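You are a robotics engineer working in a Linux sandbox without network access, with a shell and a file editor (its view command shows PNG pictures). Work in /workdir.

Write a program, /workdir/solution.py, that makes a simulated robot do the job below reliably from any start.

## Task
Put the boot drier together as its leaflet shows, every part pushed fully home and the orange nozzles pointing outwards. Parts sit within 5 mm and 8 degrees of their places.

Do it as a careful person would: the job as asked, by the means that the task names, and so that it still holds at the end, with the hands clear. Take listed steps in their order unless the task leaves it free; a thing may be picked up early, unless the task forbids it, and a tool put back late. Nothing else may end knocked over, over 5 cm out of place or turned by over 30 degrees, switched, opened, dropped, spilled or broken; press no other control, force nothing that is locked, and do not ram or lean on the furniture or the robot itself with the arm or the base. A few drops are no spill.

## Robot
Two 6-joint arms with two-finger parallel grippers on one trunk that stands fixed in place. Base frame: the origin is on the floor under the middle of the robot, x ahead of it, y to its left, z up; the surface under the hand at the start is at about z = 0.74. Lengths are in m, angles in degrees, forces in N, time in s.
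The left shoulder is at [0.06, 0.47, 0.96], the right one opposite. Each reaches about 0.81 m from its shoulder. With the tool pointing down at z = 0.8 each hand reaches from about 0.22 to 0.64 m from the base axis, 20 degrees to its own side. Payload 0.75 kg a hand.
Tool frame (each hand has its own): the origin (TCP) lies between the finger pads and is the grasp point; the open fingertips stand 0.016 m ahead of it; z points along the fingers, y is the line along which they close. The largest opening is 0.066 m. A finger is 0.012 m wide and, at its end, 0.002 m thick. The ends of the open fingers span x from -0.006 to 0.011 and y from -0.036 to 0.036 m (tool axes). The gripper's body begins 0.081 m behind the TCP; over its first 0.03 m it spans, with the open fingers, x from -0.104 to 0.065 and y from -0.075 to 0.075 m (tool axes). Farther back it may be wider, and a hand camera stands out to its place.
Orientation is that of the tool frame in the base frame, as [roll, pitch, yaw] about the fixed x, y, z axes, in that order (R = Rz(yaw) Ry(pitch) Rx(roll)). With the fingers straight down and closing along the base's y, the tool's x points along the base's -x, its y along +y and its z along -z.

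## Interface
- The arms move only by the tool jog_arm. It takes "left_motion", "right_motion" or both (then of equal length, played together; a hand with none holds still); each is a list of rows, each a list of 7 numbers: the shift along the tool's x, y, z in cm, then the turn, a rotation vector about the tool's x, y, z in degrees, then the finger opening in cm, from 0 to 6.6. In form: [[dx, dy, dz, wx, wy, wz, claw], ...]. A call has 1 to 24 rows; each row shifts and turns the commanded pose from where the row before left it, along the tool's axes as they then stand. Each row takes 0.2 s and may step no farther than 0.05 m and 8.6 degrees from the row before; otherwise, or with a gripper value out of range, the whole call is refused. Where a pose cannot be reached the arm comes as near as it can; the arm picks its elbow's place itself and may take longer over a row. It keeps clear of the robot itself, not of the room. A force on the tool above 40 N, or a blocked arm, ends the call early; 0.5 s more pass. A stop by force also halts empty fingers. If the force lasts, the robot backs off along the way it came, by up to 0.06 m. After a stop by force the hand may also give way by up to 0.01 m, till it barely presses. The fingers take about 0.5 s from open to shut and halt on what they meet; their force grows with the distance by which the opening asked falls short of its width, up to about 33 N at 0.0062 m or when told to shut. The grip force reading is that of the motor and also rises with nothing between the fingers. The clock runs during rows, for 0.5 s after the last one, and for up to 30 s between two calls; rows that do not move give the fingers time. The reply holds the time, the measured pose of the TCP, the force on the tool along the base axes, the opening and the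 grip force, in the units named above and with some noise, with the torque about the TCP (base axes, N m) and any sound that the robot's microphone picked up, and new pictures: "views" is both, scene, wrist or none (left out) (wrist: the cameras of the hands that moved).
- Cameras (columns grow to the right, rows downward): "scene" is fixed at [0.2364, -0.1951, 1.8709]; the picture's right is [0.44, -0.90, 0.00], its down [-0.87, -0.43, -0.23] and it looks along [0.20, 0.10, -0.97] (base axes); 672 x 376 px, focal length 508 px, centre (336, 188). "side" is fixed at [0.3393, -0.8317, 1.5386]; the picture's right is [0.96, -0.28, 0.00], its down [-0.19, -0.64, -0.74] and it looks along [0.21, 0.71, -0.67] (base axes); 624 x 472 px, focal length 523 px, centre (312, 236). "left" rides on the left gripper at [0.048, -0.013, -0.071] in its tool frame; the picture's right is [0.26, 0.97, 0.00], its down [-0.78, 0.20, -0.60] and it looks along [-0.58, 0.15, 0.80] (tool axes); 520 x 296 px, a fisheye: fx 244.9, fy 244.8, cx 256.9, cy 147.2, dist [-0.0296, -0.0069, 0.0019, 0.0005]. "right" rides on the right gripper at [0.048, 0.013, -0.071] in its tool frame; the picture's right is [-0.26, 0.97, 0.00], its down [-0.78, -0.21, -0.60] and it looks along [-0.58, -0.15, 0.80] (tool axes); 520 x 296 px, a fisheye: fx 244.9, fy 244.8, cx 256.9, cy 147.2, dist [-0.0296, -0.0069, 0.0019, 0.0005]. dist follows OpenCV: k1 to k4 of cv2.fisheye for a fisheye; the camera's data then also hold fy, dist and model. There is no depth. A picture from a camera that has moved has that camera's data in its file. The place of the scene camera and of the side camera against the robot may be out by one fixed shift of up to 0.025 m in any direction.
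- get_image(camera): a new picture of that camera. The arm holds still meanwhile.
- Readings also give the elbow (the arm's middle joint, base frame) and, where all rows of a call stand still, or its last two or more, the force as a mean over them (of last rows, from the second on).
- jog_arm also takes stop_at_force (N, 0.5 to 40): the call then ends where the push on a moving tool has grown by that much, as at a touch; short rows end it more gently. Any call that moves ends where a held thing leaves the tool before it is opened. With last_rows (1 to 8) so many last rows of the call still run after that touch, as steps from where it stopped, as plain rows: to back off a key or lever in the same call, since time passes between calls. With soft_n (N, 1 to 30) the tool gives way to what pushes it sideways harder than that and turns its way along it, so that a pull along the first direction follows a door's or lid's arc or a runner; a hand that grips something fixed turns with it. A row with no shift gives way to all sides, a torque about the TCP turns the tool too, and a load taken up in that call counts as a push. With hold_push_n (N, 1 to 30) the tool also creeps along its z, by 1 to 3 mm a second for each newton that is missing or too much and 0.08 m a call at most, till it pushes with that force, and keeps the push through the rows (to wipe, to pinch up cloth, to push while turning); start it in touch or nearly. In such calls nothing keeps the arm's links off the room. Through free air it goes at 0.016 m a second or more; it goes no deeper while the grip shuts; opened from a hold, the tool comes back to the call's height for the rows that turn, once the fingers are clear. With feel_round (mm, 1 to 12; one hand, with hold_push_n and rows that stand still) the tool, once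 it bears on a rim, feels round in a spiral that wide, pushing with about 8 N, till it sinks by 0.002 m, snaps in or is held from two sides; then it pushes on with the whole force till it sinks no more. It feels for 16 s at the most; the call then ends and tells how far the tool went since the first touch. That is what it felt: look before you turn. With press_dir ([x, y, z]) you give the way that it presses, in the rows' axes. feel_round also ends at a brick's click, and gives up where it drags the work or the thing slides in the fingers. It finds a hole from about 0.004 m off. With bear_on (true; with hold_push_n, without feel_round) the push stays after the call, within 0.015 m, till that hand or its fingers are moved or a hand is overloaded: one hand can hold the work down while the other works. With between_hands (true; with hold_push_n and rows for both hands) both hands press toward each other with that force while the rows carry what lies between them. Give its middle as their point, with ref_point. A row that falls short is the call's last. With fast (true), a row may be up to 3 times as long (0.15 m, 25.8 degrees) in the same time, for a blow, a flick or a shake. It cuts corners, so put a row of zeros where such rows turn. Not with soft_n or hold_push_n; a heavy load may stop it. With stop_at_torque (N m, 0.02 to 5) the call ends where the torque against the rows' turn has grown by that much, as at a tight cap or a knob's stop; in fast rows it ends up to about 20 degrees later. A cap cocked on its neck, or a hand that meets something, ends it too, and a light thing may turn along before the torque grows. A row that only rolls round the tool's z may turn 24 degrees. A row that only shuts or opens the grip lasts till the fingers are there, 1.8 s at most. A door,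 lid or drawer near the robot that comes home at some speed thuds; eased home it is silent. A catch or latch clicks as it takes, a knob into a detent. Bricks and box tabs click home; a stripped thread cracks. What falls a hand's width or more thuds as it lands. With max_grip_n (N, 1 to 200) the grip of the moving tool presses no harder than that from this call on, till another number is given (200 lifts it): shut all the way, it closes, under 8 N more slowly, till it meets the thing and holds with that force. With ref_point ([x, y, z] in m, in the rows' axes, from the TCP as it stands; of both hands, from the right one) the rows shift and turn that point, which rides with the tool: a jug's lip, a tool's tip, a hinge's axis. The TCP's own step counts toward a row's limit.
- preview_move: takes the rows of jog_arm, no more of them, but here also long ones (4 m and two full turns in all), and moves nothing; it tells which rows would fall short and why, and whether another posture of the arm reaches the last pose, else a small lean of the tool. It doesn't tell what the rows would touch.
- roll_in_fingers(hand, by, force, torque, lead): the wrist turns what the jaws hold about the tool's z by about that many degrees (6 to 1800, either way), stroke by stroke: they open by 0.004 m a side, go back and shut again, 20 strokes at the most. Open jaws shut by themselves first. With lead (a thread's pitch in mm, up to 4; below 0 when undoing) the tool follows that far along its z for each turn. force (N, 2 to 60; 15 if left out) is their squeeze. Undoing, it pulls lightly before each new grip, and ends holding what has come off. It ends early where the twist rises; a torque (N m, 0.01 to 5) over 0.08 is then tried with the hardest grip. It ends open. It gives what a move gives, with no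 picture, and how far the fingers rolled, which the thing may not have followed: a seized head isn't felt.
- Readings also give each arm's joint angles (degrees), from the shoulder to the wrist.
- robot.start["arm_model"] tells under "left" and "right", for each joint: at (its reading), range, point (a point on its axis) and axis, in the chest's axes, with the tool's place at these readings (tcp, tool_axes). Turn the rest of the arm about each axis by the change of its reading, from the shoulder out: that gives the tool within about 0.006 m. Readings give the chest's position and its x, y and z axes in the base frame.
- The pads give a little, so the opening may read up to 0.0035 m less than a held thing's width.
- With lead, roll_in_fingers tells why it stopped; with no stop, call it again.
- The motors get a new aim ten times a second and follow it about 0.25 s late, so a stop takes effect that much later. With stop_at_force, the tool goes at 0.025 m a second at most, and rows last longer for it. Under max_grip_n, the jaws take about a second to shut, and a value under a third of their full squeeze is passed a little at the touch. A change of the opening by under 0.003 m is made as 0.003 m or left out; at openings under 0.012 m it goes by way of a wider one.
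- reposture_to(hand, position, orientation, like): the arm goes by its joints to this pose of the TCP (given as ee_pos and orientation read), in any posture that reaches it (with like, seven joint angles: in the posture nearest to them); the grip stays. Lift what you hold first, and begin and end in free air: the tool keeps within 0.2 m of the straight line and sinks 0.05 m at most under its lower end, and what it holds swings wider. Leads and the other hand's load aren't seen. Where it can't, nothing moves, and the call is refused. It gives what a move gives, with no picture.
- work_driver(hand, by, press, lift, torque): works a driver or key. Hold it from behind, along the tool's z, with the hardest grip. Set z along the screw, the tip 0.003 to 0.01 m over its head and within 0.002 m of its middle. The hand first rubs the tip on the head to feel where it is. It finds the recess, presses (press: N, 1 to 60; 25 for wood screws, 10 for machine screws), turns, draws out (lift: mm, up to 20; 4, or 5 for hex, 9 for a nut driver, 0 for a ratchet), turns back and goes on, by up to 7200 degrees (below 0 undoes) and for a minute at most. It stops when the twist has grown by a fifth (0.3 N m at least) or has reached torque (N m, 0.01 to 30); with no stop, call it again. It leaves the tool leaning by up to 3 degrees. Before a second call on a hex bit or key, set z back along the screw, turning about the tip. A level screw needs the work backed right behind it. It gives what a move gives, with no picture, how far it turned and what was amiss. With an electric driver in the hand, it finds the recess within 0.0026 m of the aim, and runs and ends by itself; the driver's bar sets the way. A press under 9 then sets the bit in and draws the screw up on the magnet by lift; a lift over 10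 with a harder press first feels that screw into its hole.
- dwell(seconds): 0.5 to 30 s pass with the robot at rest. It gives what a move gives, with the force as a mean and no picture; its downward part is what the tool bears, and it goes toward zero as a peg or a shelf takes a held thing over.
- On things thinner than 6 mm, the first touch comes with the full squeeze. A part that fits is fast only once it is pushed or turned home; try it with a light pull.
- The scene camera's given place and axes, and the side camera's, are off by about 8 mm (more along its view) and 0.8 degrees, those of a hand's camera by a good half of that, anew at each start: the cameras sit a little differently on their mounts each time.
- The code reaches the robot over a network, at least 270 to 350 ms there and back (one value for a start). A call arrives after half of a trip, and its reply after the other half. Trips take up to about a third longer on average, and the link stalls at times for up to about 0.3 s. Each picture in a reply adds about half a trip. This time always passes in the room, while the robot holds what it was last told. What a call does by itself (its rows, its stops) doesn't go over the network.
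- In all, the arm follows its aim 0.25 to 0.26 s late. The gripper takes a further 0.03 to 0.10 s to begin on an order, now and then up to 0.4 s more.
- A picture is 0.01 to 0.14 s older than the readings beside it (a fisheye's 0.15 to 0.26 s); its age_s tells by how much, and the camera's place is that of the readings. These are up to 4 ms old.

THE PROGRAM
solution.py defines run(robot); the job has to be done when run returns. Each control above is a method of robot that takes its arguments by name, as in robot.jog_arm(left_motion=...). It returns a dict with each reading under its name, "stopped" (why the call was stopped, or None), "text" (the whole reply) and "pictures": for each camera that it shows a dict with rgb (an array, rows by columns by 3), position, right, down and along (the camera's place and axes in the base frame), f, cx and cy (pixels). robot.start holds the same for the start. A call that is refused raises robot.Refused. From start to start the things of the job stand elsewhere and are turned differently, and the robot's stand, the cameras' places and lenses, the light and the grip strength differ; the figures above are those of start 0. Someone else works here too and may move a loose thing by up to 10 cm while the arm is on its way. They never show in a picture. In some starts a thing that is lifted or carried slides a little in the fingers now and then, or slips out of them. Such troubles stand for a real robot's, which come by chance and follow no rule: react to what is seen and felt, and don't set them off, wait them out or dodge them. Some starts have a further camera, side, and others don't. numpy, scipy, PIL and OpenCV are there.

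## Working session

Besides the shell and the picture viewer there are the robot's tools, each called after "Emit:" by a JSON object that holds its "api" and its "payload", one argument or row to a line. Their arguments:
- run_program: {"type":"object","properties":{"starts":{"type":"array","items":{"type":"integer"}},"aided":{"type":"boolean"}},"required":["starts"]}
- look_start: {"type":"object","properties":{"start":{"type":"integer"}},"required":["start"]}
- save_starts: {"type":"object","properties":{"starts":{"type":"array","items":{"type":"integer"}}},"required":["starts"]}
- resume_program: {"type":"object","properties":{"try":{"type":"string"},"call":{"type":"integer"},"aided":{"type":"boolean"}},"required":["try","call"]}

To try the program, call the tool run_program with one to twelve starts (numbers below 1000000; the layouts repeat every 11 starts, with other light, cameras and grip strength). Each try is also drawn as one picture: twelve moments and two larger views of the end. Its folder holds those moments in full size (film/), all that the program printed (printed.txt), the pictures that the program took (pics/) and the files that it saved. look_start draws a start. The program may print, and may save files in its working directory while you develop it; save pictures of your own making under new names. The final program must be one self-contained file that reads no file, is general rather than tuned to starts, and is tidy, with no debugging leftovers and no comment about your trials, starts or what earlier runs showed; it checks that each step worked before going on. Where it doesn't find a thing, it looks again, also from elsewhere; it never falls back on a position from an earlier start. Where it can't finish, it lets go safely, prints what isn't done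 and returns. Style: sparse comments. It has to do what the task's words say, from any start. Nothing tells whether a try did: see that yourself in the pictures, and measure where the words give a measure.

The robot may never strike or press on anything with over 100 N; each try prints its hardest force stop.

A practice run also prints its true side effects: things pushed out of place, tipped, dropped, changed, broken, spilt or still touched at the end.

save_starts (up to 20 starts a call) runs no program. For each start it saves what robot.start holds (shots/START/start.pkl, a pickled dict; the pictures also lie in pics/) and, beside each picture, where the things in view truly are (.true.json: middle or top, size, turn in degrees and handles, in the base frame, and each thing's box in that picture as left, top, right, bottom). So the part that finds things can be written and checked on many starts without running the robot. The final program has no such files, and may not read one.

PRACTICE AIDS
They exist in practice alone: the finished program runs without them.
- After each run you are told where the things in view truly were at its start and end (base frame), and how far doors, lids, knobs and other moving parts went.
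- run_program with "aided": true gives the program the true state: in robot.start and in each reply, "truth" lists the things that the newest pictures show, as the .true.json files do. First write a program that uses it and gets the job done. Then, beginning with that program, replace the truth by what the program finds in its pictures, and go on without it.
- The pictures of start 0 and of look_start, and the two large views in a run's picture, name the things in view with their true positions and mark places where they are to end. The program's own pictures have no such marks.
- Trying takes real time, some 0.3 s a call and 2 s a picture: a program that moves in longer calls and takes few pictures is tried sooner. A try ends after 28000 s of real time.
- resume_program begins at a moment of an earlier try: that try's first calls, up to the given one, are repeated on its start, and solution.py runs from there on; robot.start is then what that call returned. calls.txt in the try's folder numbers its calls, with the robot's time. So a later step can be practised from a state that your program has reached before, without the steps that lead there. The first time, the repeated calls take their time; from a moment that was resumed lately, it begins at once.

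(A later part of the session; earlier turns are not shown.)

```bash
cd /workdir && sed -n 881,1230p tmp/built.py
```

```text
class Kind:
    """A sort of part: its shape, the ways it can lie, and the ways to take it. Only a central grasp can push it home."""

    def __init__(self, name, shape, count, undersides, pinches, twofold=True):
        self.name, self.shape, self.count, self.twofold = name, shape, count, twofold
        self.rests = [np.eye(4)]
        for down in map(unit, np.array(undersides, float).reshape(-1, 3)):
            R = turn(unit(np.cross(down, -Z)), np.degrees(np.arccos(-down[2])))
            self.rests.append(shift(-Z * apply(R, shape.V)[:, 2].min()) @ R)
        grasps = []
        for axis, point, width, cost, *behind in pinches:
            ahead = X if axis is Z else unit(axis * axis[2] - Z)
            for side, tilt in product((axis, -axis), range(-130, 131, 10)):
                G = (shift(np.array(point) / 1000) @ turn(axis, tilt)
                     @ pose(np.c_[np.cross(side, ahead), side, ahead]) @ shift(-Z * (8 + sum(behind)) / 1000))
                for spare, tight in ((28, 0), (14, 1.5))[:1 + (width < 50)]:
                    opening = min(OPEN, (width + spare) / 1000)
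                    C, r = hand_balls(G @ shift(np.outer([0, -0.015, -0.03], Z)), opening)
                    if (distance(C, [Solid(np.eye(4), shape)]) - r - 0.006 * (r > 0.016)).min() > 0.001:
                        grasps.append((G, width / 1000, opening, cost + tight + (max(abs(tilt) - 20, 0) / 50) ** 2))
        self.grasps, self.widths, self.openings, self.costs = map(np.array, zip(*grasps))
        self.central = np.linalg.norm((self.grasps @ shift(PAD))[:, :2, 3], axis=1) < 0.01

    def alike(self, k):
        return np.abs(self.grasps[:, :3, 1:3] - self.grasps[k, :3, 1:3]).max((1, 2)) < 0.2

    def rest_of(self, T):
        return int(np.argmax([R[2, :3] @ T[2, :3] for R in self.rests]))

    def settled(self, T):
        rest = self.rests[self.rest_of(T)]
        T = T @ inv(rest)
        return shift((*T[:2, 3], TABLE)) @ turn(Z, heading(T[:, 0])) @ rest


def pipe_kind(name, height):
    pinches = [(axis, (0, 0, z), width, cost) for axis, width in ((X, 42), (Y, 34))
               for z, cost in ((height - SPIGOT - 18, 0), (height * 0.5, 1), (height * 0.25, 2))]
    return Kind(name, pipe_shape(height), 2, [X, Y], pinches)


# A pinch is an axis, a point and a width (mm), a cost, and how much farther back than usual the fingers stay.
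SPIGOTS = [(x, y) for y in (40, -40) for x in (70, -70)]
BASE = Kind("base", base_shape(), 1, [], [(axis, (x, y, BASE_TOP + 13), width, 0) for x, y in SPIGOTS
                                          for axis, width in ((X, 34.5), (Y, 26.5))], twofold=False)
FILTER = Kind("filter", filter_shape(), 1, [X, Y],
              [(X, (0, 0, 53), 11.5, 0), (Y, (0, 0, 52), 35.5, 3.5), (Y, (0, 0, 51), 35.5, 6, 6), (Y, (0, 0, 51), 35.5, 14, 8.5),
               *[(X, (0, y, 30), 14, 6) for y in (-25, 25)], *[(Z, (0, y, 20), 40, 11, 8.5) for y in (-28, 28)]])
LONG_PIPE, SHORT_PIPE = pipe_kind("long pipe", LONG), pipe_kind("short pipe", SHORT)
NOZZLE = Kind("nozzle", nozzle_shape(), 2, [Y, -Y, (0.88, 0, -0.47), (-0.78, 0, 0.62), (-0.98, 0, 0.2)],
              [(Y, (2, 0, 40), 34.5, 0), (Y, (0, 0, 16), 34, 3), (X, (0, 0, 15), 42, 3), (Y, (30, 0, 60), 33.5, 7),
               (unit(np.array([-0.39, 0, 0.92])), (29, 0, 60), 28.5, 6)], twofold=False)
PADDLE = Kind("paddle", paddle_shape(), 2, [(0, 0.986, 0.167), (0.99, 0, -0.14)],
              [(Y, (0, 0, 58), 16, 0), (X, (0, 0, 55), 54, 3), (X, (0, 0, 55), 54, 6, 5), (X, (0, 0, 14), 42, 4)])
KINDS = [BASE, LONG_PIPE, SHORT_PIPE, NOZZLE, PADDLE, FILTER]


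class Part(Frame):
    def __init__(self, kind, T):
        super().__init__(None, T, kind.shape)
        self.kind, self.sightings, self.misses, self.seated = kind, 0, 0, False
        self.rest, self.grasp, self.setbacks, self.doubted = kind.rest_of(T), None, 0, False
        self.shunned = {side: np.zeros(len(kind.grasps)) for side in SIDES}
        if kind is FILTER and lean(T) < 5:
            self.hidden_below = 0.013


# ---------------------------------------------------------------- what is on the table

AREA = np.array([(0.19, -0.7), (0.76, 0.7)])
CELL, RIM = 0.01, 0.016
GRID = np.stack(np.meshgrid(*[np.arange(a, b, CELL) for a, b in AREA.T], TABLE + 0.015, indexing="ij"), -1)[:, :, 0]
PLATFORM = Solid(shift(Z * TABLE), block_shape((-400, 175, -800, 800, 0, 95)))
LEAFLET = Solid(shift((0.71, 0, TABLE)) @ turn(Y, 20), block_shape((0, 200, -650, 30, 0, 290)))


def in_area(P):
    return np.all((P[..., :2] > AREA[0]) & (P[..., :2] < AREA[1]), axis=-1)


def on_grid(values, P):
    cell = np.clip((P[..., :2] - AREA[0]) / CELL + 0.5, 0, np.array(values.shape) - 1).astype(int)
    return values[cell[..., 0], cell[..., 1]]


class World:
    def __init__(self, robot):
        self.robot, self.belief, self.parts, self.hints, self.dropped = robot, Belief(), [], [], False
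        left, right = (Arm(robot, side, self.belief) for side in SIDES)
        self.arms, left.other, right.other = {"left": left, "right": right}, right, left
        self.coloured, self.plain = np.zeros((2, *GRID.shape[:2]))
        self.cloth, self.rims = np.full(GRID.shape[:2], np.inf), np.full(GRID.shape[:2], RIM)
        self.rearward = 0.5 * X  # where the base's back points; the longer, the surer

    def of(self, kind):
        return [p for p in self.parts if p.kind is kind]

    def missing(self):
        return [kind for kind in KINDS if len(self.of(kind)) < kind.count]

    def forget(self, part):
        for p in [p for p in self.parts if part in p.line()]:
            self.parts.remove(p)
            self.belief.drop(p)

    def put(self, part, support, T, cov):
        """Takes a part to stand at about T, whatever was believed of it before."""
        if part in self.parts:
            self.belief.drop(part)
        else:
            self.parts.append(part)
        part.parent, part.value = support, inv(support.T) @ T if support else T
        part.sightings = part.misses = 0
        self.belief.add(part, cov)

    def shoot(self, arm):
        picture = self.robot.get_image(camera=arm.side)["pictures"][arm.side]
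        arm.stand(camera_pose(picture) @ inv(arm.mount))
        return View(picture, arm.eye)

    def screens(self, view):
        found = [PLATFORM, *self.parts]
        for arm in self.arms.values():
            found += [arm.hand] if view.eye is arm.eye else arm.solids()
        return found

    def calibrate(self, arm, view):
        """Finds where a hand's camera sits, by the outline of its fingers."""
        fit = Fit(self.belief, view, [arm.hand], []).search()
        good = bool(fit.quality(arm.hand) > 0.35)
        fit.keep([arm.hand] * good)
        return good

    def held(self, part):
        return any(arm.held is part for arm in self.arms.values())

    def laden(self, part):
        return any(p.parent is part for p in self.parts)

    def slack(self, part, mm, degrees):
        """The spread of a part that has slid on the table or between the fingers."""
        if part.parent is None:
            return world_spread(part.T, (mm, mm, mm / 8), (degrees / 8, degrees / 8, degrees))
        if not self.held(part):
            return spread((mm / 8, mm / 8, mm / 2), degrees / 6)
        A = adjoint(inv(part.value) @ shift(PAD))
        return A @ spread((mm, mm / 8, mm), (degrees / 4, degrees, degrees / 4)) @ A.T

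    def jumps(self, part, wide):
        """Where a part may have got to unnoticed: slid and swung between the pads, or risen and cocked in its seat."""
        if part.parent is None:
            return [part.value] * (not wide)
        if self.laden(part):
            return []
        if not self.held(part):
            middle = shift(part.shape.middle)
            return [shift(Z * up) @ part.value @ middle @ turn(X, a) @ inv(middle)
                    for up, a in product((0, 0.01, 0.02), (-24, 24) if wide else (-12, 0, 12))]
        down = unit(-part.parent.T[2, :3] * [1, 0, 1])
        return [shift(down * slid + PAD) @ turn(Y, a) @ shift(-PAD) @ part.value
                for slid, a in product(np.arange(-1, 6) * 0.008, (-48, -32, 32, 48) if wide else (-16, 0, 16))]

    def refit(self, view, part, screens, wide=False):
        """Fits one part where it is thought to be and where it may have got to, and returns the best fit."""
        belief, tight, best = self.belief, self.belief.P.copy(), None
        belief.loosen(part, self.slack(part, *((7, 10) if part.parent is None else (3, 6) if self.held(part) else (16, 18))))
        for part.value, belief.P in [(part.value, tight), *product(self.jumps(part, wide), [belief.P])]:
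            belief.refresh()
            fit = Fit(belief, view, [part], screens).search(1 if part.parent else 3)
            if best is None:
                best = (fit.evidence + 6 + 0.06 * fit.shown[part], fit, fit.z, belief.P)
            elif fit.evidence > best[0] and fit.quality(part) > 0.55:
                best = (fit.evidence, fit, fit.z, belief.P)
            fit.go(0 * fit.z)
        _, fit, z, belief.P = best
        fit.go(z)
        fit.keep([part] * bool(fit.quality(part) > 0.5))
        return fit

    def track(self, view):
        """Fits the known parts that a view should show, and returns those that it does show."""
        screens, eye, fits = self.screens(view), view.eye.T[:3, 3], {}
        near = [p for p in self.parts if np.linalg.norm(apply(p.T, p.shape.middle) - eye) < 0.55]
        shown = [p for p in near if outline(view, p, screens)[3].sum() > 12]
        unsure = [p for p in shown if self.held(p) or p.parent and not p.sightings and not self.laden(p)]
        steady = [p for p in shown if p not in unsure]
        telling = lambda part: fits[part].shown[part] > (70 if part.kind is BASE else 20)
        if steady:
            fit = Fit(self.belief, view, steady, screens).search()
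            fit.keep([p for p in steady if fit.quality(p) > 0.5])
            fits = dict.fromkeys(steady, fit)
            unsure += [p for p in steady if fit.quality(p) <= 0.5 and telling(p)]
        for part in sorted(unsure, key=lambda p: len(p.line())):
            fits[part] = self.refit(view, part, screens)
            if fits[part].quality(part) <= 0.5 and self.jumps(part, True):
                fits[part] = self.refit(view, part, screens, True)
        for part, fit in fits.items():
            if fit.quality(part) > 0.5:
                part.misses, part.sightings = 0, part.sightings + bool(fit.hits[part] > 20)
            elif telling(part):
                part.misses += (fit.quality(part) < 0.35 and not part.seated) + (self.covered(view, part, screens) < 0.4)
        return [part for part, fit in fits.items() if fit.quality(part) > 0.5]

    def face_base(self, view, base):
        """Tells the base's front from its back by the dark panel, over all views so far."""
        eye, votes = view.eye.T[:3, 3], np.copysign(np.linalg.norm(self.rearward), self.rearward @ base.T[:3, 1])
        for side in (-1, 1):
            P = apply(base.T, np.array([(x, side * 75, z) for z in (27, 46) for x in range(-90, 91, 5)]) / 1000)
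            U = view.project(P)
            clear = view.inside(U) & (cast(eye, unit(P - eye), self.screens(view))[0] > np.linalg.norm(P - eye, axis=1) - 0.003)
            clear = clear.reshape(2, -1).all(0) & (np.linalg.norm(np.subtract(*np.split(U, 2)), axis=1) > 5)
            panel, wall = view.lookup(view.rgb[..., 0] + 1, U).reshape(2, -1)[:, clear]
            if len(panel) > 8:
                votes += side * clear.mean() * np.clip((np.percentile(panel / wall, 25) - 0.6) / 0.15, -1, 1)
        self.rearward = base.T[:3, 1] * np.clip(votes, -5, 5)
        if votes < 0:
            self.belief.turn_round(base)

    def covered(self, view, part, screens):
        """The share of a part's expected outline that has its colour inside."""
        i, U, n, w = outline(view, part, screens)
        w = w * ~part.shape.flat[i] * (part.kind is not BASE)
        return (w @ view.lookup(view.likeness(part.shape.tone), U - 2.5 * n) + 3) / (w.sum() + 3)

    def guesses(self, view, kind):
        """Poses at which a kind's silhouette covers its colour best, among pixels that nothing known explains."""
        S, eye, found = kind.shape, view.eye.T[:3, 3], []
        border, cell = (7, 90) if kind is BASE else (3, 40)
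        decks = self.of(BASE) if self.dropped else []
        pixels = np.stack(np.meshgrid(*[np.arange(0.5, n, 2) for n in view.size]), -1)
        rays = view.rays(pixels.reshape(-1, 2))
        screens = [b for b in self.screens(view) if b not in decks]
        hidden = (cast(eye, rays, screens)[1] >= 0).reshape(pixels.shape[:2]) | ~view.inside(pixels)
        like = view.likeness(S.tone)
        like = np.where(np.kron(hidden, np.ones((2, 2)))[:len(like), :like.shape[1]], np.minimum(like + 0.3, 0.5), like)
        U = np.argwhere(cv2.blur(like, (2 * border - 1,) * 2) > 0.65)[:, ::-1]
        rays = view.rays(U)
        like = np.pad(like, 300, constant_values=0.4).astype(np.float32)
        for rest in kind.rests:
            middle, upright = apply(rest, S.middle), rest is kind.rests[0]
            level = lambda z: eye + rays * ((TABLE + z + middle[2] - eye[2]) / np.minimum(rays[:, 2:], -1e-3))
            up = distance(level(0.062) * [1, 1, 0] + Z * (TABLE + 0.03), decks) <= 0.01
            P = np.where(up[:, None], level(0.062), level(0.002))
            cells = np.where(in_area(P) & (rays[:, 2] < -0.45), (U // cell) @ [2, 1000] + up, -1)
            for c in np.unique(cells[cells >= 0]):
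                k, best = np.flatnonzero(cells == c), []
                at, low, high = P[k].mean(0), U[k].min(0), U[k].max(0)
                half = kind is BASE or (kind.twofold and upright)
                for yaw in range(0, 180 if half else 360, 6 if kind is BASE else 15) if len(k) > 12 else ():
                    T = shift(at) @ turn(Z, yaw) @ shift(-middle) @ rest
                    stamp, corner = silhouette(view, Solid(T, S), border)
                    (x0, y0), (x1, y1) = low + corner + 300, high + corner + 301 + stamp.shape[::-1]
                    if min(x0, y0) >= 0 and x1 < like.shape[1] and y1 < len(like):
                        score = cv2.matchTemplate(like[y0:y1, x0:x1], stamp, cv2.TM_CCORR)[tuple((U[k] - low).T[::-1])]
                        best.append((score.max() - 0.05 * (not upright), kind, shift(P[k[score.argmax()]] - at) @ T))
                found += [g for g in sorted(best, key=lambda g: -g[0])[:5] if g[0] > 0.42]
        return found

    def probe(self, view, kind, T, keep=False):
        """Fits a new part from a guess, and returns the evidence for it."""
        part = Part(kind, shift(-Z * 0.002 * (kind is BASE)) @ T)
        mm, degrees = (0.3, 0.1) if kind is BASE else (2, 0.5) if lean(T) < 5 else (3, 5)
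        if apply(T, kind.shape.V)[:, 2].min() > TABLE + 0.02:
            mm, degrees, part.hidden_below = 8, 12, -1.0
        self.belief.add(part, world_spread(T, (7, 7, mm), (degrees, degrees, 12)))
        screens = self.screens(view)
        fit = Fit(self.belief, view, [part], screens).search(2)
        whole, (free, shown) = rim(view, part), (outline(view, part, others) for others in ((), screens))
        seen = shown[3] @ ~kind.shape.flat[shown[0]] / (free[3] @ ~kind.shape.flat[free[0]] + 1) * view.inside(whole[1]).mean()
        sound = fit.quality(part) > 0.6 and fit.shown[part] > 18 and seen > 0.6 and self.covered(view, part, screens) > 0.8
        fit.keep([part] if keep and sound else [])
        if keep and sound:
            self.parts.append(part)
        else:
            self.belief.drop(part)
        return fit.evidence - 0.5 * (fit.shown[part] - fit.hits[part]) - 6 * (lean(T) > 5), sound

    def detect(self, view, kinds):
        """Adds the parts of these kinds that a view shows and that are not known yet."""
        self.hints = [(kind, T) for kind, T in self.hints if not (kind in self.missing() and self.probe(view, kind, T, keep=True)[1])]
        for tone in (LIGHT, ORANGE, TEAL, GREEN, DARK):
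            if not any(k.shape.tone == tone for k in kinds):
                continue
            rivals = [k for k in KINDS if k.shape.tone == tone]
            guesses, failures = sorted((g for k in rivals for g in self.guesses(view, k)), key=lambda g: -g[0]), 0
            place = lambda kind, T: view.project(apply(T, kind.shape.middle))
            while guesses and failures < 3 and any(k in self.missing() for k in rivals):
                score, kind, T = guesses[0]
                radius = view.f[0] * (0.08 if kind is BASE else 0.025) / np.linalg.norm(T[:3, 3] - view.eye.T[:3, 3])
                close = [np.linalg.norm(place(*g[1:]) - place(kind, T)) < radius for g in guesses]
                tries = []
                for g in [g for g, c in zip(guesses, close) if c and g[0] > score - 0.15]:
                    if len(tries) < 6 and not any(g[1] is k and np.linalg.norm(gap(U, g[2])[3:]) < 0.5 for k, U in tries):
                        tries.append(g[1:])
                if kind is BASE:
                    tries = [(k, U @ turn(Z, a)) for k, U in tries[:2] for a in (0, 180)]
                guesses = [g for g, c in zip(guesses, close) if not c]
                evidence, sound, kind, T = max(((*self.probe(view, k, U), k, U) for k, U in tries), key=lambda r: r[0])
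                if evidence > 2 and sound and kind in self.missing():
                    self.probe(view, kind, T, keep=True)
                    rays = view.rays(np.array([place(*g[1:]) for g in guesses]).reshape(-1, 2))
                    guesses = [g for g, who in zip(guesses, cast(view.eye.T[:3, 3], rays, self.parts)[1]) if who < 0]
                else:
                    failures += 1

    def map_trays(self):
        """The rim of a tray may be anywhere near the parts that it holds."""
        places = np.reshape([p.T[:2, 3] for p in self.parts if p.kind is not BASE], (-1, 2))
        self.rims = np.where(cKDTree(places).query(GRID[..., :2])[0] < 0.16, RIM, 0.003)

    def map_cloth(self, view):
        """Maps the distance from cloth, which is whatever coloured thing on the table is no part."""
        U = view.project(GRID).reshape(-1, 2)
        clear = view.inside(U) & (cast(view.eye.T[:3, 3], view.rays(U), self.screens(view))[1] < 0)
        like = cv2.morphologyEx(view.likeness(None), cv2.MORPH_CLOSE, np.ones((9, 9)))
        coloured = view.lookup(like, U) > 0.5
        self.coloured += (clear & coloured).reshape(self.plain.shape)
        self.plain += (clear & ~coloured).reshape(self.plain.shape)
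        mask = cv2.morphologyEx((self.coloured > 1.5 * self.plain + 0.5).astype(np.uint8), cv2.MORPH_OPEN, np.ones((5, 5)))
        for contour in cv2.findContours(mask, cv2.RETR_EXTERNAL, cv2.CHAIN_APPROX_NONE)[0]:
            cv2.fillConvexPoly(mask, cv2.convexHull(contour), 1)
        outside, within = (cv2.distanceTransform(m, cv2.DIST_L2, 3) * CELL for m in (1 - mask, mask))
        self.cloth = outside - within


# ---------------------------------------------------------------- planning

BACK, RISE, MARGIN, REGRASP = 0.055, 0.045, 0.04, 10
Pick = namedtuple("Pick", "cost arm part grasp angle", defaults=(np.inf, None, None, None, 0))


def cheapest(picks):
    return min(picks, key=lambda pick: pick.cost, default=Pick())


def askew(G, degrees):
    """Grasps turned about the upright through their pads: the part swings in as the fingers shut."""
    pad = shift((G @ shift(PAD))[..., :3, 3])
    return pad @ turn(Z, degrees) @ inv(pad) @ G


class Room:
    """What one arm has to keep clear of."""

    def __init__(self, world, arm, skip=(), alone=False):
        self.arm, self.cloth, self.rims = arm, world.cloth, world.rims
        self.bodies = [PLATFORM, LEAFLET] + [p for p in world.parts if p not in skip and p is not arm.held]
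        self.bodies += [Solid(T, kind.shape) for kind, T in world.hints if kind in world.missing()]
        self.others = [] if alone else [arm.other.balls(arm.other.q)]
        self.load = apply(arm.held.value, arm.held.shape.P[::8]) if arm.held and not alone else np.zeros((0, 3))
```

```bash
cd /workdir && sed -n 1231,1560p tmp/built.py
```

```text
    def clearance(self, q, width=None):
        """For each posture: the distance from the nearest hard thing, and the height over cloth."""
        C, r = self.arm.balls(q, width)
        own = np.linalg.norm(C[:, 2 * len(FINGER):-8, None] - C[:, None, -5:], axis=-1) - r[2 * len(FINGER):-8, None] - 0.025
        C, r = np.concatenate([C, apply(self.arm.tool(q), self.load)], 1), np.r_[r, np.zeros(len(self.load))]
        far = np.minimum(distance(C, self.bodies), C[..., 2] - TABLE - on_grid(self.rims, C) * (r > 0.014))
        for D, s in self.others:
            far = np.minimum(far, cKDTree(D[0]).query(C)[0] - s.max() - 0.01)
        heap = np.minimum(r - 1.5 * on_grid(self.cloth, C), 0.11)
        over = np.where(heap > 0, C[..., 2] - r - TABLE - heap, 1.0).min(1)
        return np.where(own.min((1, 2)) > 0, (far - r).min(1), -1.0), over

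    def allows(self, T):
        q, room = self.arm.solve(T[None])
        return room[0] > 0 and self.clearance(q)[0][0] > 0.01

    def near_other(self, q):
        C = self.arm.balls(np.linspace(self.arm.q, q, 8))[0]
        return min(cKDTree(D[0]).query(C)[0].min() for D, _ in self.others) < 0.2

    def costs(self, G, openings, among=True):
        """What it costs to take or leave a part with the hand at these poses; infinite where it won't do."""
        q, room = self.arm.solve(np.stack([G, G @ shift(-Z * BACK / 2), G @ shift(-Z * BACK), shift(Z * RISE) @ G]))
        room = np.where(np.abs(q - q[0]).max((0, 2)) < 50, np.minimum(room[0], room.min(0) + 0.15), -1)
        costs, k = np.full(len(G), np.inf), np.flatnonzero((room > 0) & among)
        if len(k):
            widths = np.tile(np.broadcast_to(openings, len(G))[k], 4)
            hard, over = (a.reshape(4, -1).min(0) for a in self.clearance(q[:, k].reshape(-1, 6), widths))
            C, r = hand_balls(G[k], OPEN)
            over = np.minimum(over, 2 * (C[..., 2] - r - TABLE - on_grid(self.rims, C)).min(1))
            costs[k] = np.where(hard > 0.003, 3 * np.maximum(1 - room[k], 0) ** 2 + 10 * np.maximum(1 - hard / 0.02, 0) ** 2
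                                + 100 * np.maximum(0.005 - over, 0), np.inf)
        return costs

    def risk(self, q, floor):
        hard, over = self.clearance(q)
        return np.where(hard < floor, np.inf, 1 + 30 * np.maximum(1 - hard / MARGIN, 0) ** 2 + 300 * np.maximum(0.02 - over, 0))

    def route(self, goal):
        """A safe way by the joints, or None. Legs between raised postures are checked only once they look best."""
        arm, line = self.arm, np.linspace(self.arm.q, goal, 4)
        floor = min(0.012, self.clearance(line[[0, 3]])[0].min() - 0.002)
        nodes = [line[[0, 3]]]
        for q in line:
            T = arm.tool(q)
            inward = unit((arm.root.T[:3, 3] - T[:3, 3]) * [1, 1, 0])
            moves = [Z * up + inward * back - T[:3, 2] * out
                     for up in (0.04, 0.1, 0.17, 0.25) for back in (0, 0.07, 0.15) for out in (0, 0.06)]
            Q, room = arm.solve(shift(np.array(moves)) @ T)
            nodes.append(Q[(room > -0.2) & (np.abs(Q - q).max(1) < 70) & (self.risk(Q, floor) < 12)])
        nodes = np.vstack(nodes)
        C, risk = arm.balls(nodes)[0][:, ::4], self.risk(nodes, floor)
        length = np.linalg.norm(C[:, None] - C, axis=-1).max(-1) + 0.001 * np.abs(nodes[:, None] - nodes).max(-1)
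        hoped, known = 1.5 * length + 0.02 * (risk[:, None] + risk), np.full(length.shape, np.nan)
        for n in range(700):
            costs = np.where(np.isnan(known), hoped * (1 + n / 100 + (n / 300) ** 4), known)
            total, before = dijkstra(costs, indices=1, return_predecessors=True)
            if not np.isfinite(total[0]):
                return None
            way = [0]
            while way[-1] != 1:
                way.append(before[way[-1]])
            unknown = [leg for leg in zip(way, way[1:]) if np.isnan(known[leg])]
            if not unknown:
                return list(nodes[way[1:]])
            a, b = max(unknown, key=lambda leg: length[leg])
            risks = self.risk(np.linspace(nodes[a], nodes[b], int(length[a, b] / 0.012) + 2), floor)
            known[a, b] = known[b, a] = length[a, b] * risks.mean() + 0.02


class Plan:
    """What it costs to bring a part to a seat from each grasp, and from each place where it may change hands."""

    def __init__(self, world, part, seats, spots=()):
        kind, self.world, self.part = part.kind, world, part
        self.rooms = [Room(world, arm, [part], alone=True) for arm in world.arms.values()]
        rests = [shift(-apply(kind.rests[n], kind.shape.middle) * [1, 1, 0]) @ kind.rests[n] for n in {0, part.rest}]
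        self.places = np.array([*seats] + [shift(p) @ turn(Z, a) @ R for p, a, R in product(spots, range(0, 360, 30), rests)])
        self.left = np.where(np.arange(len(self.places)) < len(seats), 0, np.inf)
        costs, self.seats = np.array([self.grips(T) for T in self.places]), len(seats)
        costs[:self.seats, :, ~kind.central] = np.inf
        for _ in range(4):
            self.onward = (costs + self.left[:, None, None]).min(0) + kind.costs
            self.left = np.minimum(self.left, (costs + self.onward).min((1, 2)) + REGRASP)

    def lay_by(self, arm, spots):
        """Where to set the held part down: level, as cocked as it has swung in the fingers, or else just as it hangs."""
        part, level, left = self.part, self.places[self.seats:], np.minimum(self.left[self.seats:], 1000)
        swung = part.kind.grasps[part.grasp] @ part.value
        hanging = pose(part.T[:3, :3]) @ shift(-part.shape.middle)
        hanging = [shift(p) @ turn(Z, a) @ hanging for p, a in product(spots, range(0, 360, 30))]
        self.places, self.seats = np.reshape([*level, *level @ swung, *hanging], (-1, 4, 4)), 0
        self.places[:, 2, 3] += TABLE - apply(self.places, part.shape.V)[..., 2].min(1)
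        self.left = np.r_[left, left + 1 + (np.linalg.norm(gap(np.eye(4), swung)[3:]) / 0.13) ** 4, [2000] * len(hanging)]
        cost, n = self.place(arm) if len(spots) else (np.inf, None)
        return self.places[n] if np.isfinite(cost) else None

    def grips(self, T):
        return np.array([room.costs(T @ self.part.kind.grasps, self.part.kind.openings) for room in self.rooms])

    def pick(self, angles=(0,)):
        """The best way to take the part where it is, with the hand askew by one of these angles."""
        part, picks = self.part, []
        for (room, onward), angle in product(zip(self.rooms, self.onward), angles):
            G = askew(part.T @ part.kind.grasps, angle)
            if angle:
                costs = Room(self.world, room.arm, alone=True).costs(G, OPEN) + REGRASP / 2 + abs(angle) / 10
            else:
                costs = room.costs(G, part.kind.openings)
            costs += onward + part.shunned[room.arm.side]
            picks.append(Pick(costs.min(), room.arm, part, costs.argmin(), angle))
        return cheapest(picks)

    def place(self, arm):
        """The cost and the number of the best place for the part as this arm holds it."""
        room, part = self.rooms[SIDES.index(arm.side)], self.part
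        costs = room.costs(self.places @ inv(part.value), part.kind.openings[part.grasp]) + self.left
        if not part.kind.central[part.grasp]:
            costs[:self.seats] = np.inf
        return costs.min(), costs.argmin()


def lay_bys(world, part):
    """Spots on the bare table where a part can be set down to be taken anew."""
    spots = np.array([(x, y, TABLE) for x, y in product((0.28, 0.37, 0.47), (-0.42, -0.33, -0.24, -0.07, 0.07, 0.24, 0.33, 0.42))])
    free = distance(spots + Z * 0.03, [p for p in world.parts if p is not part]) > 0.03 + np.ptp(part.shape.V, axis=0).max() / 2.4
    return spots[free & (on_grid(world.rims, spots) < RIM) & (on_grid(world.cloth, spots) > 0.085)]


def clear_away(world, part):
    """The best way to take one of the loose parts that hem a part in."""
    near = [p for p in world.parts if p.parent is None and p.kind is not BASE and 0 < np.linalg.norm((p.T - part.T)[:2, 3]) < 0.14]
    return cheapest(Plan(world, p, shift((lay_bys(world, p) - p.T[:3, 3]) * [1, 1, 0]) @ p.T).pick() for p in near)


def haulage(world, base, way):
    """The hold that draws the base along a way with the least twist, and the part of the way that it manages."""
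    d, at = gap(way[0], way[1]), BASE.grasps[:, :3, 3]
    load = unit(np.r_[d[:2], 0.125 * d[5]])
    twist = 0.125 * load[2] - at[:, 0] * load[1] + at[:, 1] * load[0]
    strain = (twist / 0.035) ** 2 + 4 * (BASE.grasps[:, :2, 1] @ load[:2]) ** 2
    best, stretch = Pick(), []
    for arm in world.arms.values():
        room, costs = Room(world, arm, [base], alone=True), np.zeros(len(at))
        shove = np.maximum(unit(at[:, :2] - apply(inv(way[0]), arm.chain.shoulder)[:2]) @ load[:2], 0)
        for n, T in enumerate(way):
            costs = np.maximum(costs, room.costs(T @ BASE.grasps, BASE.openings, np.isfinite(costs)))
            total = costs + BASE.costs + base.shunned[arm.side] + strain + 5 * shove + 3 * (len(way) - 1 - n)
            if n and total.min() < best.cost:
                best, stretch = Pick(total.min(), arm, base, total.argmin()), way[1:n + 1]
            room.bodies = [b for b in room.bodies if b not in world.parts or base not in b.line()]
    return best, stretch


def viewpoints(world, arm, point, reach, tilts, shun, alone):
    """Postures from which a hand's camera has a point in clear sight, the best first."""
    az, tilt, roll = (a.ravel() for a in np.meshgrid(np.arange(0, 360, 20), tilts, (0, -35, 35, -75, 75, 180)))
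    sight = shift(point) @ turn(Z, az) @ turn(Y, -tilt) @ DOWN @ turn(Z, roll) @ shift(-Z * reach)
    q, room = arm.solve(sight @ turn(Y, 15) @ shift(-arm.mount[:3, 3]))
    k = np.flatnonzero(room > 0.1)
    if not len(k):
        return []
    hard, over = Room(world, arm, alone=alone).clearance(q[k], OPEN)
    screens = [PLATFORM, *world.parts] + ([] if alone else arm.other.solids())
    costs = (np.abs(q[k] - arm.q) @ [1, 1, 1, 0.7, 0.7, 0.5] / 250 + np.maximum(1 - room[k], 0) ** 2 + np.abs(roll[k]) / 200
             + 4 * np.maximum(1 - hard / MARGIN, 0) ** 2 + 50 * np.maximum(0.02 - over, 0))
    for n in np.flatnonzero(hard > 0.015):
        eye = sight[k[n], :3, 3]
        rays = unit(point + ring(0.05, 0.05, 0.02, 0)[::2] - eye)
        costs[n] += 4 * np.mean(cast(eye, rays, screens)[0] < reach - 0.05)
        costs[n] += sum(2 * np.exp(-(np.linalg.norm(eye - old) / reach / 0.45) ** 2) for old in shun)
    return [q[k[n]] for n in np.argsort(costs) if hard[n] > 0.015][:4]


# ---------------------------------------------------------------- the job

WORKPLACE = shift((0.297, -0.015, TABLE)) @ turn(Z, -91)
SURVEY = [(0.56, 0.04), (0.55, 0.33), (0.55, -0.25), (0.47, -0.15), (0.55, 0.22), (0.52, -0.42), (0.55, 0.45), (0.63, -0.22),
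          (0.36, -0.25), (0.36, 0.25), (0.33, 0.0), (0.45, -0.56), (0.45, 0.56)]
FILTER_FOOT, SOCKET = 20.0, 17.8
SEATED = spread((0.9, 0.9, 2.5), (0.5, 0.5, 1.5))
ALIGNED = np.array([0.7, 0.7, 1.5, 14, 14, 14]) / 1000
OFFSETS = np.stack(np.meshgrid(*[np.arange(-16, 17) / 4000] * 2), -1).reshape(-1, 2)


class Trouble(Exception):
    pass


class Step:
    """One line of the leaflet: a kind of part, its place on its support (mm), and the step that it stands on."""

    def __init__(self, kind, place, below=None, yaw=0):
        self.kind, self.place, self.below, self.part = kind, shift(np.array(place) / 1000) @ turn(Z, yaw), below, None
        self.depth = (BASE_TOP - FILTER_FOOT if kind is FILTER else SOCKET) / 1000


def leaflet():
    steps = [Step(FILTER, (0, 0, FILTER_FOOT))]
    for pipe, height, y, head in ((LONG_PIPE, LONG, 40, NOZZLE), (SHORT_PIPE, SHORT, -40, PADDLE)):
        pipes = [Step(pipe, (x, y, BASE_TOP + SPIGOT - SOCKET)) for x in (70, -70)]
        steps += pipes + [Step(head, (0, 0, height - SOCKET), below, yaw) for below, yaw in zip(pipes[::-1], (180, 0))]
    return steps


def overhang(T):
    """How much nearer to the trays than at the workplace the base is, with the corner that leads on the way there."""
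    left = gap(WORKPLACE, T)
    return left[1] + max(-0.12 * left[5] * np.sign(left[0]), -0.008)


def enters(offsets):
    """The chance that a part set down this far aside goes in, for each place that the opening may truly have."""
    return np.prod(np.clip((0.0018 - np.abs(OFFSETS - offsets[:, None])) / 0.001, 0, 0.9), axis=-1)


def likeliest(tried):
    """Where to set a part down next, after it has met the rim at these offsets."""
    chance = np.exp(-0.5 * (OFFSETS ** 2).sum(1) / 0.002 ** 2) * np.prod(1 - enters(tried), axis=0)
    return OFFSETS[np.argmax(enters(OFFSETS) @ chance)]


class Job:
    def __init__(self, robot):
        self.world, self.steps = World(robot), leaflet()
        self.belief, self.arms = self.world.belief, self.world.arms
        self.eyes = []
        self.calibrated = {arm for side, arm in self.arms.items() if self.world.calibrate(arm, View(robot.start["pictures"][side], arm.eye))}
        self.begun, self.checked, self.base_too_far, self.patience = False, False, True, 14

    @property
    def base(self):
        return (self.world.of(BASE) + [None])[0]

    # ------------------------------------------------------------ moving

    def check(self, arm, moved):
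        if not moved:
            raise Trouble(f"the {arm.side} arm did not get there: {arm.reply['stopped'] or 'something is in its way'}")

    def go(self, arm, q, alone=True):
        if arm.adrift:
            arm.anchor()
        if alone and Room(self.world, arm).near_other(q):
            self.park(arm.other)
        path = Room(self.world, arm).route(q)
        if path is None:
            raise Trouble(f"no free way for the {arm.side} arm")
        self.check(arm, arm.follow(path))

    def park(self, arm):
        q = arm.solve(shift((0.3, np.sign(arm.chain.shoulder[1]) * 0.47, 1.08)) @ DOWN)[0]
        if np.abs(q - arm.q).max() > 5:
            self.go(arm, q, alone=False)

    def slide(self, arm, T):
        self.check(arm, arm.slide(T))

    # ------------------------------------------------------------ looking

    def look(self, arm, search=False):
        world = self.world
        if arm.held:
            self.belief.loosen(arm.held, world.slack(arm.held, 0.4, 0.7))
        view = world.shoot(arm)
        self.eyes.append(arm.eye.T[:3, 3])
        if arm not in self.calibrated and not arm.held and world.calibrate(arm, view):
            self.calibrated.add(arm)
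        seen, known = world.track(view), self.base
        for part in list(world.parts):
            if part in world.parts and part.misses >= 2 + part.seated and not world.held(part):
                world.forget(part)
        self.base_too_far |= self.base is None
        if search:
            world.detect(view, world.missing())
            world.map_cloth(view)
        if self.base and (self.base in seen or self.base is not known):
            world.face_base(view, self.base)
        return seen

    def inspect(self, point, reach, tilts, arms=None, search=True, alone=True):
        """Looks at a point from a fresh direction, with the nearer free hand that can."""
        for arm in arms or sorted(self.arms.values(), key=lambda a: np.linalg.norm(a.chain.shoulder - point)):
            for q in viewpoints(self.world, arm, point, reach, tilts, self.eyes[-8:], alone) if not arm.held else ():
                if Room(self.world, arm, alone=alone).route(q) is not None:
                    arm.opening = OPEN
                    self.go(arm, q, alone)
                    return self.look(arm, search)
        return []

    def survey(self, kinds, first=()):
        """Looks about until all parts of these kinds are found and no part is in doubt. False if none was."""
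        world = self.world
        near = [T[:2, 3] for kind, T in world.hints[::-1] for _ in range(3)][:6]
        spots = [*first, *near, *SURVEY, *near, *SURVEY]
        for looks in range(len(spots) + 14):
            doubtful = [p for p in world.parts if p.sightings < 1 and not world.held(p)]
            if spots and any(kind in kinds for kind in world.missing()):
                self.inspect(np.r_[spots.pop(0)[:2], TABLE + 0.045], 0.34, (20, 32, 44))
            elif doubtful:
                part = max(doubtful, key=lambda p: len(p.line()))
                self.inspect(apply(part.T, part.shape.middle), 0.28, (15, 30, 45))
                part.misses += part.sightings < 1
                if part.misses >= 2 + part.seated:
                    world.forget(part)
            else:
                break
        lost = [kind.name for kind in world.missing() if kind in kinds]
        if lost:
            self.patience -= 3
            raise Trouble("not found: " + ", ".join(lost))
        if not world.missing():
            world.hints = []
        return looks > 0

    def begin(self):
        for arm in sorted(self.arms.values(), key=lambda a: -abs(a.hand.T[1, 3])):
            self.park(arm)
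        for arm in self.arms.values():
            self.inspect(np.r_[SURVEY[0], TABLE + 0.045], 0.34, (32, 44), [arm])
        self.survey(KINDS, SURVEY[1:3])
        self.world.map_trays()
        for _ in range(3):
            if self.base and np.linalg.norm(self.world.rearward) < 1.2:
                self.inspect(apply(self.base.T, BASE.shape.middle), 0.3, (50, 60))
        self.begun = True

    # ------------------------------------------------------------ taking and leaving
```

```bash
cd /workdir && sed -n 1561,1990p tmp/built.py
```

```text
    def take(self, pick):
        """Closes a hand on a part. False if the part was not where it was thought to be."""
        _, arm, part, k, angle = pick
        kind, planned, opening = part.kind, part.T, OPEN if angle else part.kind.openings[k]
        grasp = lambda back=0.0: askew(part.T @ kind.grasps[k], angle) @ shift(-Z * back)
        shunned = part.shunned[arm.side]
        part.shunned[arm.side] = shunned + (3 + shunned) * kind.alike(k)
        arm.opening = OPEN
        self.go(arm, arm.solve(grasp(BACK + 0.03 * Room(self.world, arm).allows(grasp(BACK + 0.03))))[0])
        for back in (BACK * 0.6, 0.0):
            self.belief.loosen(part, self.world.slack(part, 0.5, 0.5))
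            seen, moved = part in self.look(arm), gap(planned, part.T)
            if not seen or np.linalg.norm(moved[:3]) > 0.02 or np.linalg.norm(moved[3:]) > 0.15:
                part.sightings *= seen
                self.slide(arm, arm.hand.T @ shift(-Z * BACK * (0.4 - back / BACK / 1.5)))
                return False
            if arm.opening != opening:
                arm.grip(opening)
            self.slide(arm, grasp(back))
            arm.settle(grasp(back), grasp(back)[:3, 3], np.array([1.5, 1.5, 1.5, 25, 25, 25]) / 1000, 2)
        arm.grip(0.0)
        if not -0.005 < arm.width - kind.widths[k] < 0.003 + 0.0002 * abs(angle):
            self.withdraw(arm, opening)
            part.sightings = 0
            raise Trouble(f"missed the {kind.name}")
        if angle:
            self.world.put(part, None, grasp() @ inv(kind.grasps[k]), spread(4, 5))
        part.shunned[arm.side] = shunned
        return True

    def hold(self, arm, part, k):
        """From now on the part rides with the hand, flat between its pads."""
        self.belief.loosen(part, self.world.slack(part, 2, 4) + spread(0.3, 1))
        self.belief.hang(part, arm.hand)
        arm.held, part.hidden_below, part.grasp, A = part, -1.0, k, adjoint(part.kind.grasps[k])
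        self.belief.assume(arm.hand, part, arm.hand.T @ inv(part.kind.grasps[k]), A @ spread((20, 0.7, 20), (1, 30, 1)) @ A.T)

    def lift(self, arm):
        """Draws the held part straight up, off its peg or out of its seat, even if it slides in the fingers."""
        height = arm.held.T[2, 3] + RISE
        for _ in range(2):
            self.slide(arm, shift(Z * (height - arm.held.T[2, 3])) @ arm.hand.T)
            self.look(arm)
            if arm.held.T[2, 3] > height - 0.012:
                break

    def withdraw(self, arm, opening):
        arm.relax()
        arm.grip(opening)
        self.slide(arm, arm.hand.T @ shift(-Z * BACK))

    def leave(self, arm, support, T, cov):
        """Lets go of a part that has come to stand at about T, and looks whether it stays."""
        part, arm.held = arm.held, None
        self.world.put(part, support, T, cov)
        self.withdraw(arm, part.kind.openings[part.grasp])
        self.look(arm)

    def put_aside(self, arm, seats=()):
        """Sets the held part down on the table, where it can be taken anew."""
        part, spots = arm.held, lay_bys(self.world, arm.held)
        T, part.setbacks = Plan(self.world, part, seats, spots).lay_by(arm, spots), 0
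        if T is None:
            raise Trouble(f"nowhere to put the {part.kind.name}")
        self.go(arm, arm.solve(shift(Z * RISE) @ T @ inv(part.value))[0])
        self.look(arm)
        arm.settle(shift(Z * 0.025) @ T @ inv(part.value), T[:3, 3], 2 * ALIGNED)
        for up in np.arange(0.015, -0.012, -0.005):
            if arm.force[2] > TOUCH or not arm.push(shift(Z * up) @ T @ inv(part.value), np.zeros(3), T[:3, 3], CREEP):
                break
        T, part.rest = part.kind.settled(part.T), part.kind.rest_of(part.T)
        self.leave(arm, None, T, world_spread(T, (3, 3, 1), (1, 1, 3)))

    # ------------------------------------------------------------ the base

    def fetch_base(self):
        """Draws the base a stretch over the table: first in, past the trays, then aside to where both hands reach it."""
        base, left = self.base, gap(WORKPLACE, self.base.T)
        if abs(left[0]) < 0.016 and abs(left[1]) < 0.01 and abs(left[5]) < 0.1:
            self.base_too_far = False
            return
        aside = overhang(base.T) < 0.012
        goal = WORKPLACE if aside else WORKPLACE @ shift((left[0] - np.clip(left[0], -0.005, 0.005), -0.005, 0))
        pick, way = haulage(self.world, base, [base.T, *between(base.T, goal, 0.045 if aside else 0.055)][:4])
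        if not way:
            self.base_too_far = False
            raise Trouble("no hand can draw the base")
        if self.take(pick):
            self.haul(pick.arm, base, way, 0.018 if aside else np.inf)
            self.withdraw(pick.arm, BASE.openings[pick.grasp])
            self.belief.loosen(base, self.world.slack(base, 2, 2))
            self.look(pick.arm)

    def haul(self, arm, base, way, leeway):
        hold, pull = inv(base.T) @ arm.hand.T, 9.0
        for T in way:
            before, left = arm.hand.T @ inv(hold), (T @ hold - arm.hand.T)[:3, 3] * [1, 1, 0]
            moving = arm.push(T @ hold, pull * unit(left) + 2 * Z, arm.hand.T[:3, 3], SLOW)
            pull = np.clip(pull + 300 * (T @ hold - arm.hand.T)[:3, 3] @ unit(left), 3, 22)
            base.value = base.value @ small(gap(before, arm.hand.T @ inv(hold)) * [1, 1, 0, 0, 0, 1])
            self.belief.loosen(base, self.world.slack(base, 4, 4 if moving else 10))
            self.belief.refresh()
            seen = base in self.look(arm)
            crept = gap(hold, inv(base.T) @ arm.hand.T)
            if not (moving and seen) or np.linalg.norm(crept[:3]) > 0.006 or overhang(base.T) > leeway:
                break

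    # ------------------------------------------------------------ fitting

    def support(self, step):
        return step.below.part if step.below else self.base

    def seats(self, step):
        """The poses in which a step's part may end."""
        support = self.support(step)
        if support not in self.world.parts:
            raise Trouble(f"lost sight of what the {step.kind.name} goes on")
        T = support.T @ turn(Z, 180 * (support.T[:3, 0] @ self.base.T[:3, 0] < 0)) @ step.place
        return T @ turn(Z, np.array([0, 180][:1 + step.kind.twofold]))

    def fetch(self, step):
        """Picks up a part for a step; failing that, one that stands in its way."""
        world, seats = self.world, self.seats(step)
        loose = [p for p in world.of(step.kind) if not p.seated]
        pick = cheapest(Plan(world, p, seats).pick() for p in loose)
        if pick.cost > 1.5 * REGRASP:
            pick = cheapest(Plan(world, p, seats, lay_bys(world, p)).pick(range(-48, 49, 12)) for p in loose)
        if not np.isfinite(pick.cost):
            pick, self.patience = cheapest(clear_away(world, p) for p in loose), self.patience - 1
        if not np.isfinite(pick.cost):
            loose[0].sightings, self.base_too_far = 0, True
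            raise Trouble(f"no way to take the {step.kind.name}")
        if self.take(pick):
            self.hold(pick.arm, pick.part, pick.grasp)
            self.lift(pick.arm)

    def deliver(self, arm, step):
        """Brings the held part to its seat, or else to where it can be taken anew."""
        part, seats = arm.held, self.seats(step)
        cost, n = Plan(self.world, part, seats).place(arm)
        if not np.isfinite(cost) or part.setbacks > 1:
            part.shunned[arm.side] += 5 * part.kind.alike(part.grasp)
            return self.put_aside(arm, seats)
        seat, held = lambda: self.seats(step)[n], part.value
        self.go(arm, arm.solve(shift(Z * (step.depth + 0.035)) @ seat() @ inv(held))[0])
        self.belief.loosen(part, self.world.slack(part, 1, 2))
        self.look(arm)
        if np.linalg.norm(gap(held, part.value)[3:]) > 0.2:
            return
        self.enter(arm, step, seat)
        self.press_home(arm, seat)
        part.seated, step.part, self.checked = True, part, False
        self.leave(arm, self.support(step), seat(), SEATED)

    def hover(self, arm, step, target, looks):
        """Brings the held part's foot to a pose, by sight."""
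        part = arm.held
        for _ in range(looks):
            for doubted in [p for p in (part, self.support(step), self.base) if p and p.misses]:
                doubted.sightings = 0
                part.setbacks += part.misses > 1
                raise Trouble(f"the {doubted.kind.name} is not where it was")
            self.check(arm, arm.settle(target() @ inv(part.value), target()[:3, 3], ALIGNED))
            self.look(arm)
            miss = arm.miss(target() @ inv(part.value), target()[:3, 3])
            if np.all(np.abs(miss) < 1.5 * ALIGNED):
                break

    def watch(self, arm, seat):
        """Has the free hand look at the held part's foot from the side, and returns how far off it proves to be."""
        before = gap(seat(), arm.held.T)
        self.belief.loosen(arm.held, spread(1.5, 1))
        self.inspect(arm.held.T[:3, 3] - Z * 0.025, 0.2, (50, 62, 74), [arm.other], search=False, alone=False)
        self.park(arm.other)
        return (gap(seat(), arm.held.T) - before)[:2]

    def sink(self, arm, seat, offset, force):
        """Pushes the held part straight down toward an offset from its seat, and returns the offset that it gets to."""
        part = arm.held
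        arm.push(seat() @ shift(offset) @ inv(part.value), -Z * force, part.T[:3, 3], CREEP)
        self.check(arm, arm.width > EMPTY)
        return gap(seat(), part.T)[:3]

    def enter(self, arm, step, seat):
        """Sets the held part into its opening. Where it lands on the rim, feels round, then tries the next likeliest place."""
        part, tried = arm.held, np.zeros((0, 2))
        above = lambda up: seat() @ shift((*aside, step.depth + up))
        inside = lambda at: at[2] < step.depth - 0.006 and np.linalg.norm(at[:2] - aside) < 0.0055
        for attempt in range(8):
            aside = likeliest(tried)
            self.hover(arm, step, lambda: above(0.009), 3 if attempt == 0 else 2)
            doubt = np.sqrt(np.diag(self.belief.doubt(self.support(step), part))[:2].max())
            if attempt in (2, 4, 6) or doubt > (0.0011 if attempt or part.setbacks or part.kind is FILTER else 0.0015):
                tried += self.watch(arm, seat)
                aside = likeliest(tried)
                arm.settle(above(0.009) @ inv(part.value), above(0.009)[:3, 3], 2 * ALIGNED)
            for up in (0.0055, 0.003):
                arm.settle(above(up) @ inv(part.value), above(up)[:3, 3], ALIGNED, 2 if up > 0.004 else 5)
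            start = gap(seat(), part.T)[:2]
            for force in (0, 4, 11, 17)[:2 + 2 * (part.kind is FILTER or attempt > 3)]:
                at = self.sink(arm, seat, np.r_[aside, step.depth - 0.008], force)
                if inside(at):
                    return
                if np.linalg.norm(at[:2] - aside) > 0.0025 + 0.4 * max(step.depth - 0.002 - at[2], 0):
                    break
            tried = np.vstack([tried, start, at[:2]])
            if part.kind is not NOZZLE:  # a long pipe would only sway along with it
                arm.feel()
                self.check(arm, arm.width > EMPTY)
            self.belief.loosen(part, self.world.slack(part, 1, 3))
            self.look(arm)
            if inside(gap(seat(), part.T)):
                return
            arm.relax()
            self.slide(arm, shift(Z * (step.depth + 0.012 - gap(seat(), part.T)[2])) @ arm.hand.T)
            arm.anchor()
        part.setbacks += 2
        raise Trouble(f"the {part.kind.name} would not go in")

    def press_home(self, arm, seat):
        """Pushes on, harder wherever the part stops, until it bears a firm push or the fingers slide on it."""
        at, force = gap(seat(), arm.held.T)[:3], 4.0
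        for _ in range(25):
            before, at = at, self.sink(arm, seat, np.r_[at[:2] * 0.7, min(max(at[2] - 0.008, 0), at[2])], force)
            if at[2] < -0.0055 or np.linalg.norm(at[:2]) > 0.007 or np.linalg.norm(arm.force) > 34 or arm.reply["stopped"]:
                break
            if before[2] - at[2] < 0.002:
                firm = min(21 if at[2] < 0.002 else 29, arm.squeeze)
                if arm.force[2] > firm or force > 42:
                    break
                force += np.clip(firm + 2 - np.linalg.norm(arm.force), 3, 10)
        if not arm.reply["stopped"]:
            at = self.sink(arm, seat, at, 2)
        if at[2] > 0.006:
            arm.held.setbacks += 1
            raise Trouble(f"the {arm.held.kind.name} jammed on its way home")

    # ------------------------------------------------------------ the whole

    def is_home(self, step):
        off = min((gap(T, step.part.T) for T in self.seats(step)), key=lambda d: np.linalg.norm(d[3:]))
        return abs(off[2]) < 0.003 and np.linalg.norm(off[:2]) < 0.004 and np.linalg.norm(off[3:]) < 0.1

    def check_assembly(self):
        """Looks the finished drier over afresh, with both hands."""
        for part in self.world.parts:
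            part.sightings = 0
        middle = apply(self.base.T, Z * 0.13)
        for arm in self.arms.values():
            self.inspect(middle, 0.32, (35, 50), [arm], search=False)
        self.checked = True

    def audit(self):
        """Takes back the steps whose parts are gone or not home. Parts that were lost with the base ride on it."""
        world, moved = self.world, []
        for step in [s for s in self.steps if s.part and self.base]:
            part, support = step.part, self.support(step)
            if support and (support is not part.parent or support in moved):
                world.put(part, support, support.T @ part.value, SEATED)
                moved.append(part)
            elif part not in world.parts:
                world.hints.append((part.kind, part.T))
                step.part = None
            elif not self.is_home(step) and not world.laden(part):
                if part.doubted:
                    part.seated, step.part = False, None
                part.sightings, part.doubted = 0, not part.doubted

    def recover(self):
        """Takes stock after something has gone wrong, and draws the hands back from whatever they touch."""
        world = self.world
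        for arm in self.arms.values():
            part = arm.held
            if part:
                arm.grip(0.0)
            if part and arm.width < EMPTY:
                print(f"the {part.kind.name} slipped out of the fingers")
                arm.held, world.dropped = None, True
                world.forget(part)
                world.hints += [(part.kind, shift(-Z * down) @ part.T) for down in (RISE, 0.02, 0)]
                for other in world.parts:
                    other.sightings *= bool(np.linalg.norm((other.T - part.T)[:2, 3]) > 0.16)
            if arm.force[2] < TOUCH and Room(world, arm).clearance(arm.q[None])[0][0] > 0.012:
                continue
            if arm.held:
                arm.relax()
                self.lift(arm)
            else:
                self.withdraw(arm, arm.opening if arm.opening or arm.width < EMPTY else min(OPEN, arm.width + 0.016))

    def advance(self):
        """Does the next thing that is needed. True once all is done."""
        self.audit()
        step = next((s for s in self.steps if s.part is None), None)
        holder = next((arm for arm in self.arms.values() if arm.held), None)
        if not self.begun:
            self.begin()
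        elif self.survey([BASE] if holder else [BASE, step.kind] if step else KINDS):
            pass
        elif step is None and not self.checked:
            self.check_assembly()
        elif step is None:
            return True
        elif holder and holder.held.kind is step.kind:
            self.deliver(holder, step)
        elif holder:
            self.put_aside(holder)
        elif self.base_too_far:
            self.fetch_base()
        else:
            self.fetch(step)
        return False

    def finish(self):
        """Puts down whatever is still held, and takes the hands away."""
        for arm in self.arms.values():
            if arm.held:
                self.put_aside(arm)
        for arm in self.arms.values():
            self.park(arm)
        return True

    def persist(self, task, rounds):
        """Repeats a task until it tells that it is done, with a recovery after each trouble."""
        shaken = False
        for _ in range(rounds):
            try:
                if shaken:
                    shaken = False
                    self.recover()
                if task():
                    return True
            except (Trouble, self.world.robot.Refused) as trouble:
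                print(trouble)
                shaken, self.patience = True, self.patience - 1
                if self.patience < 0:
                    break
        return False

    def work(self):
        done = self.persist(self.advance, 150)
        self.patience = 3
        self.persist(self.recover, 1)
        if not self.persist(self.finish, 4):
            print("the hands could not be cleared away")
        if not done:
            print("not done:", ", ".join(s.kind.name for s in self.steps if s.part is None) or "the last check")


def run(robot):
    Job(robot).work()
```

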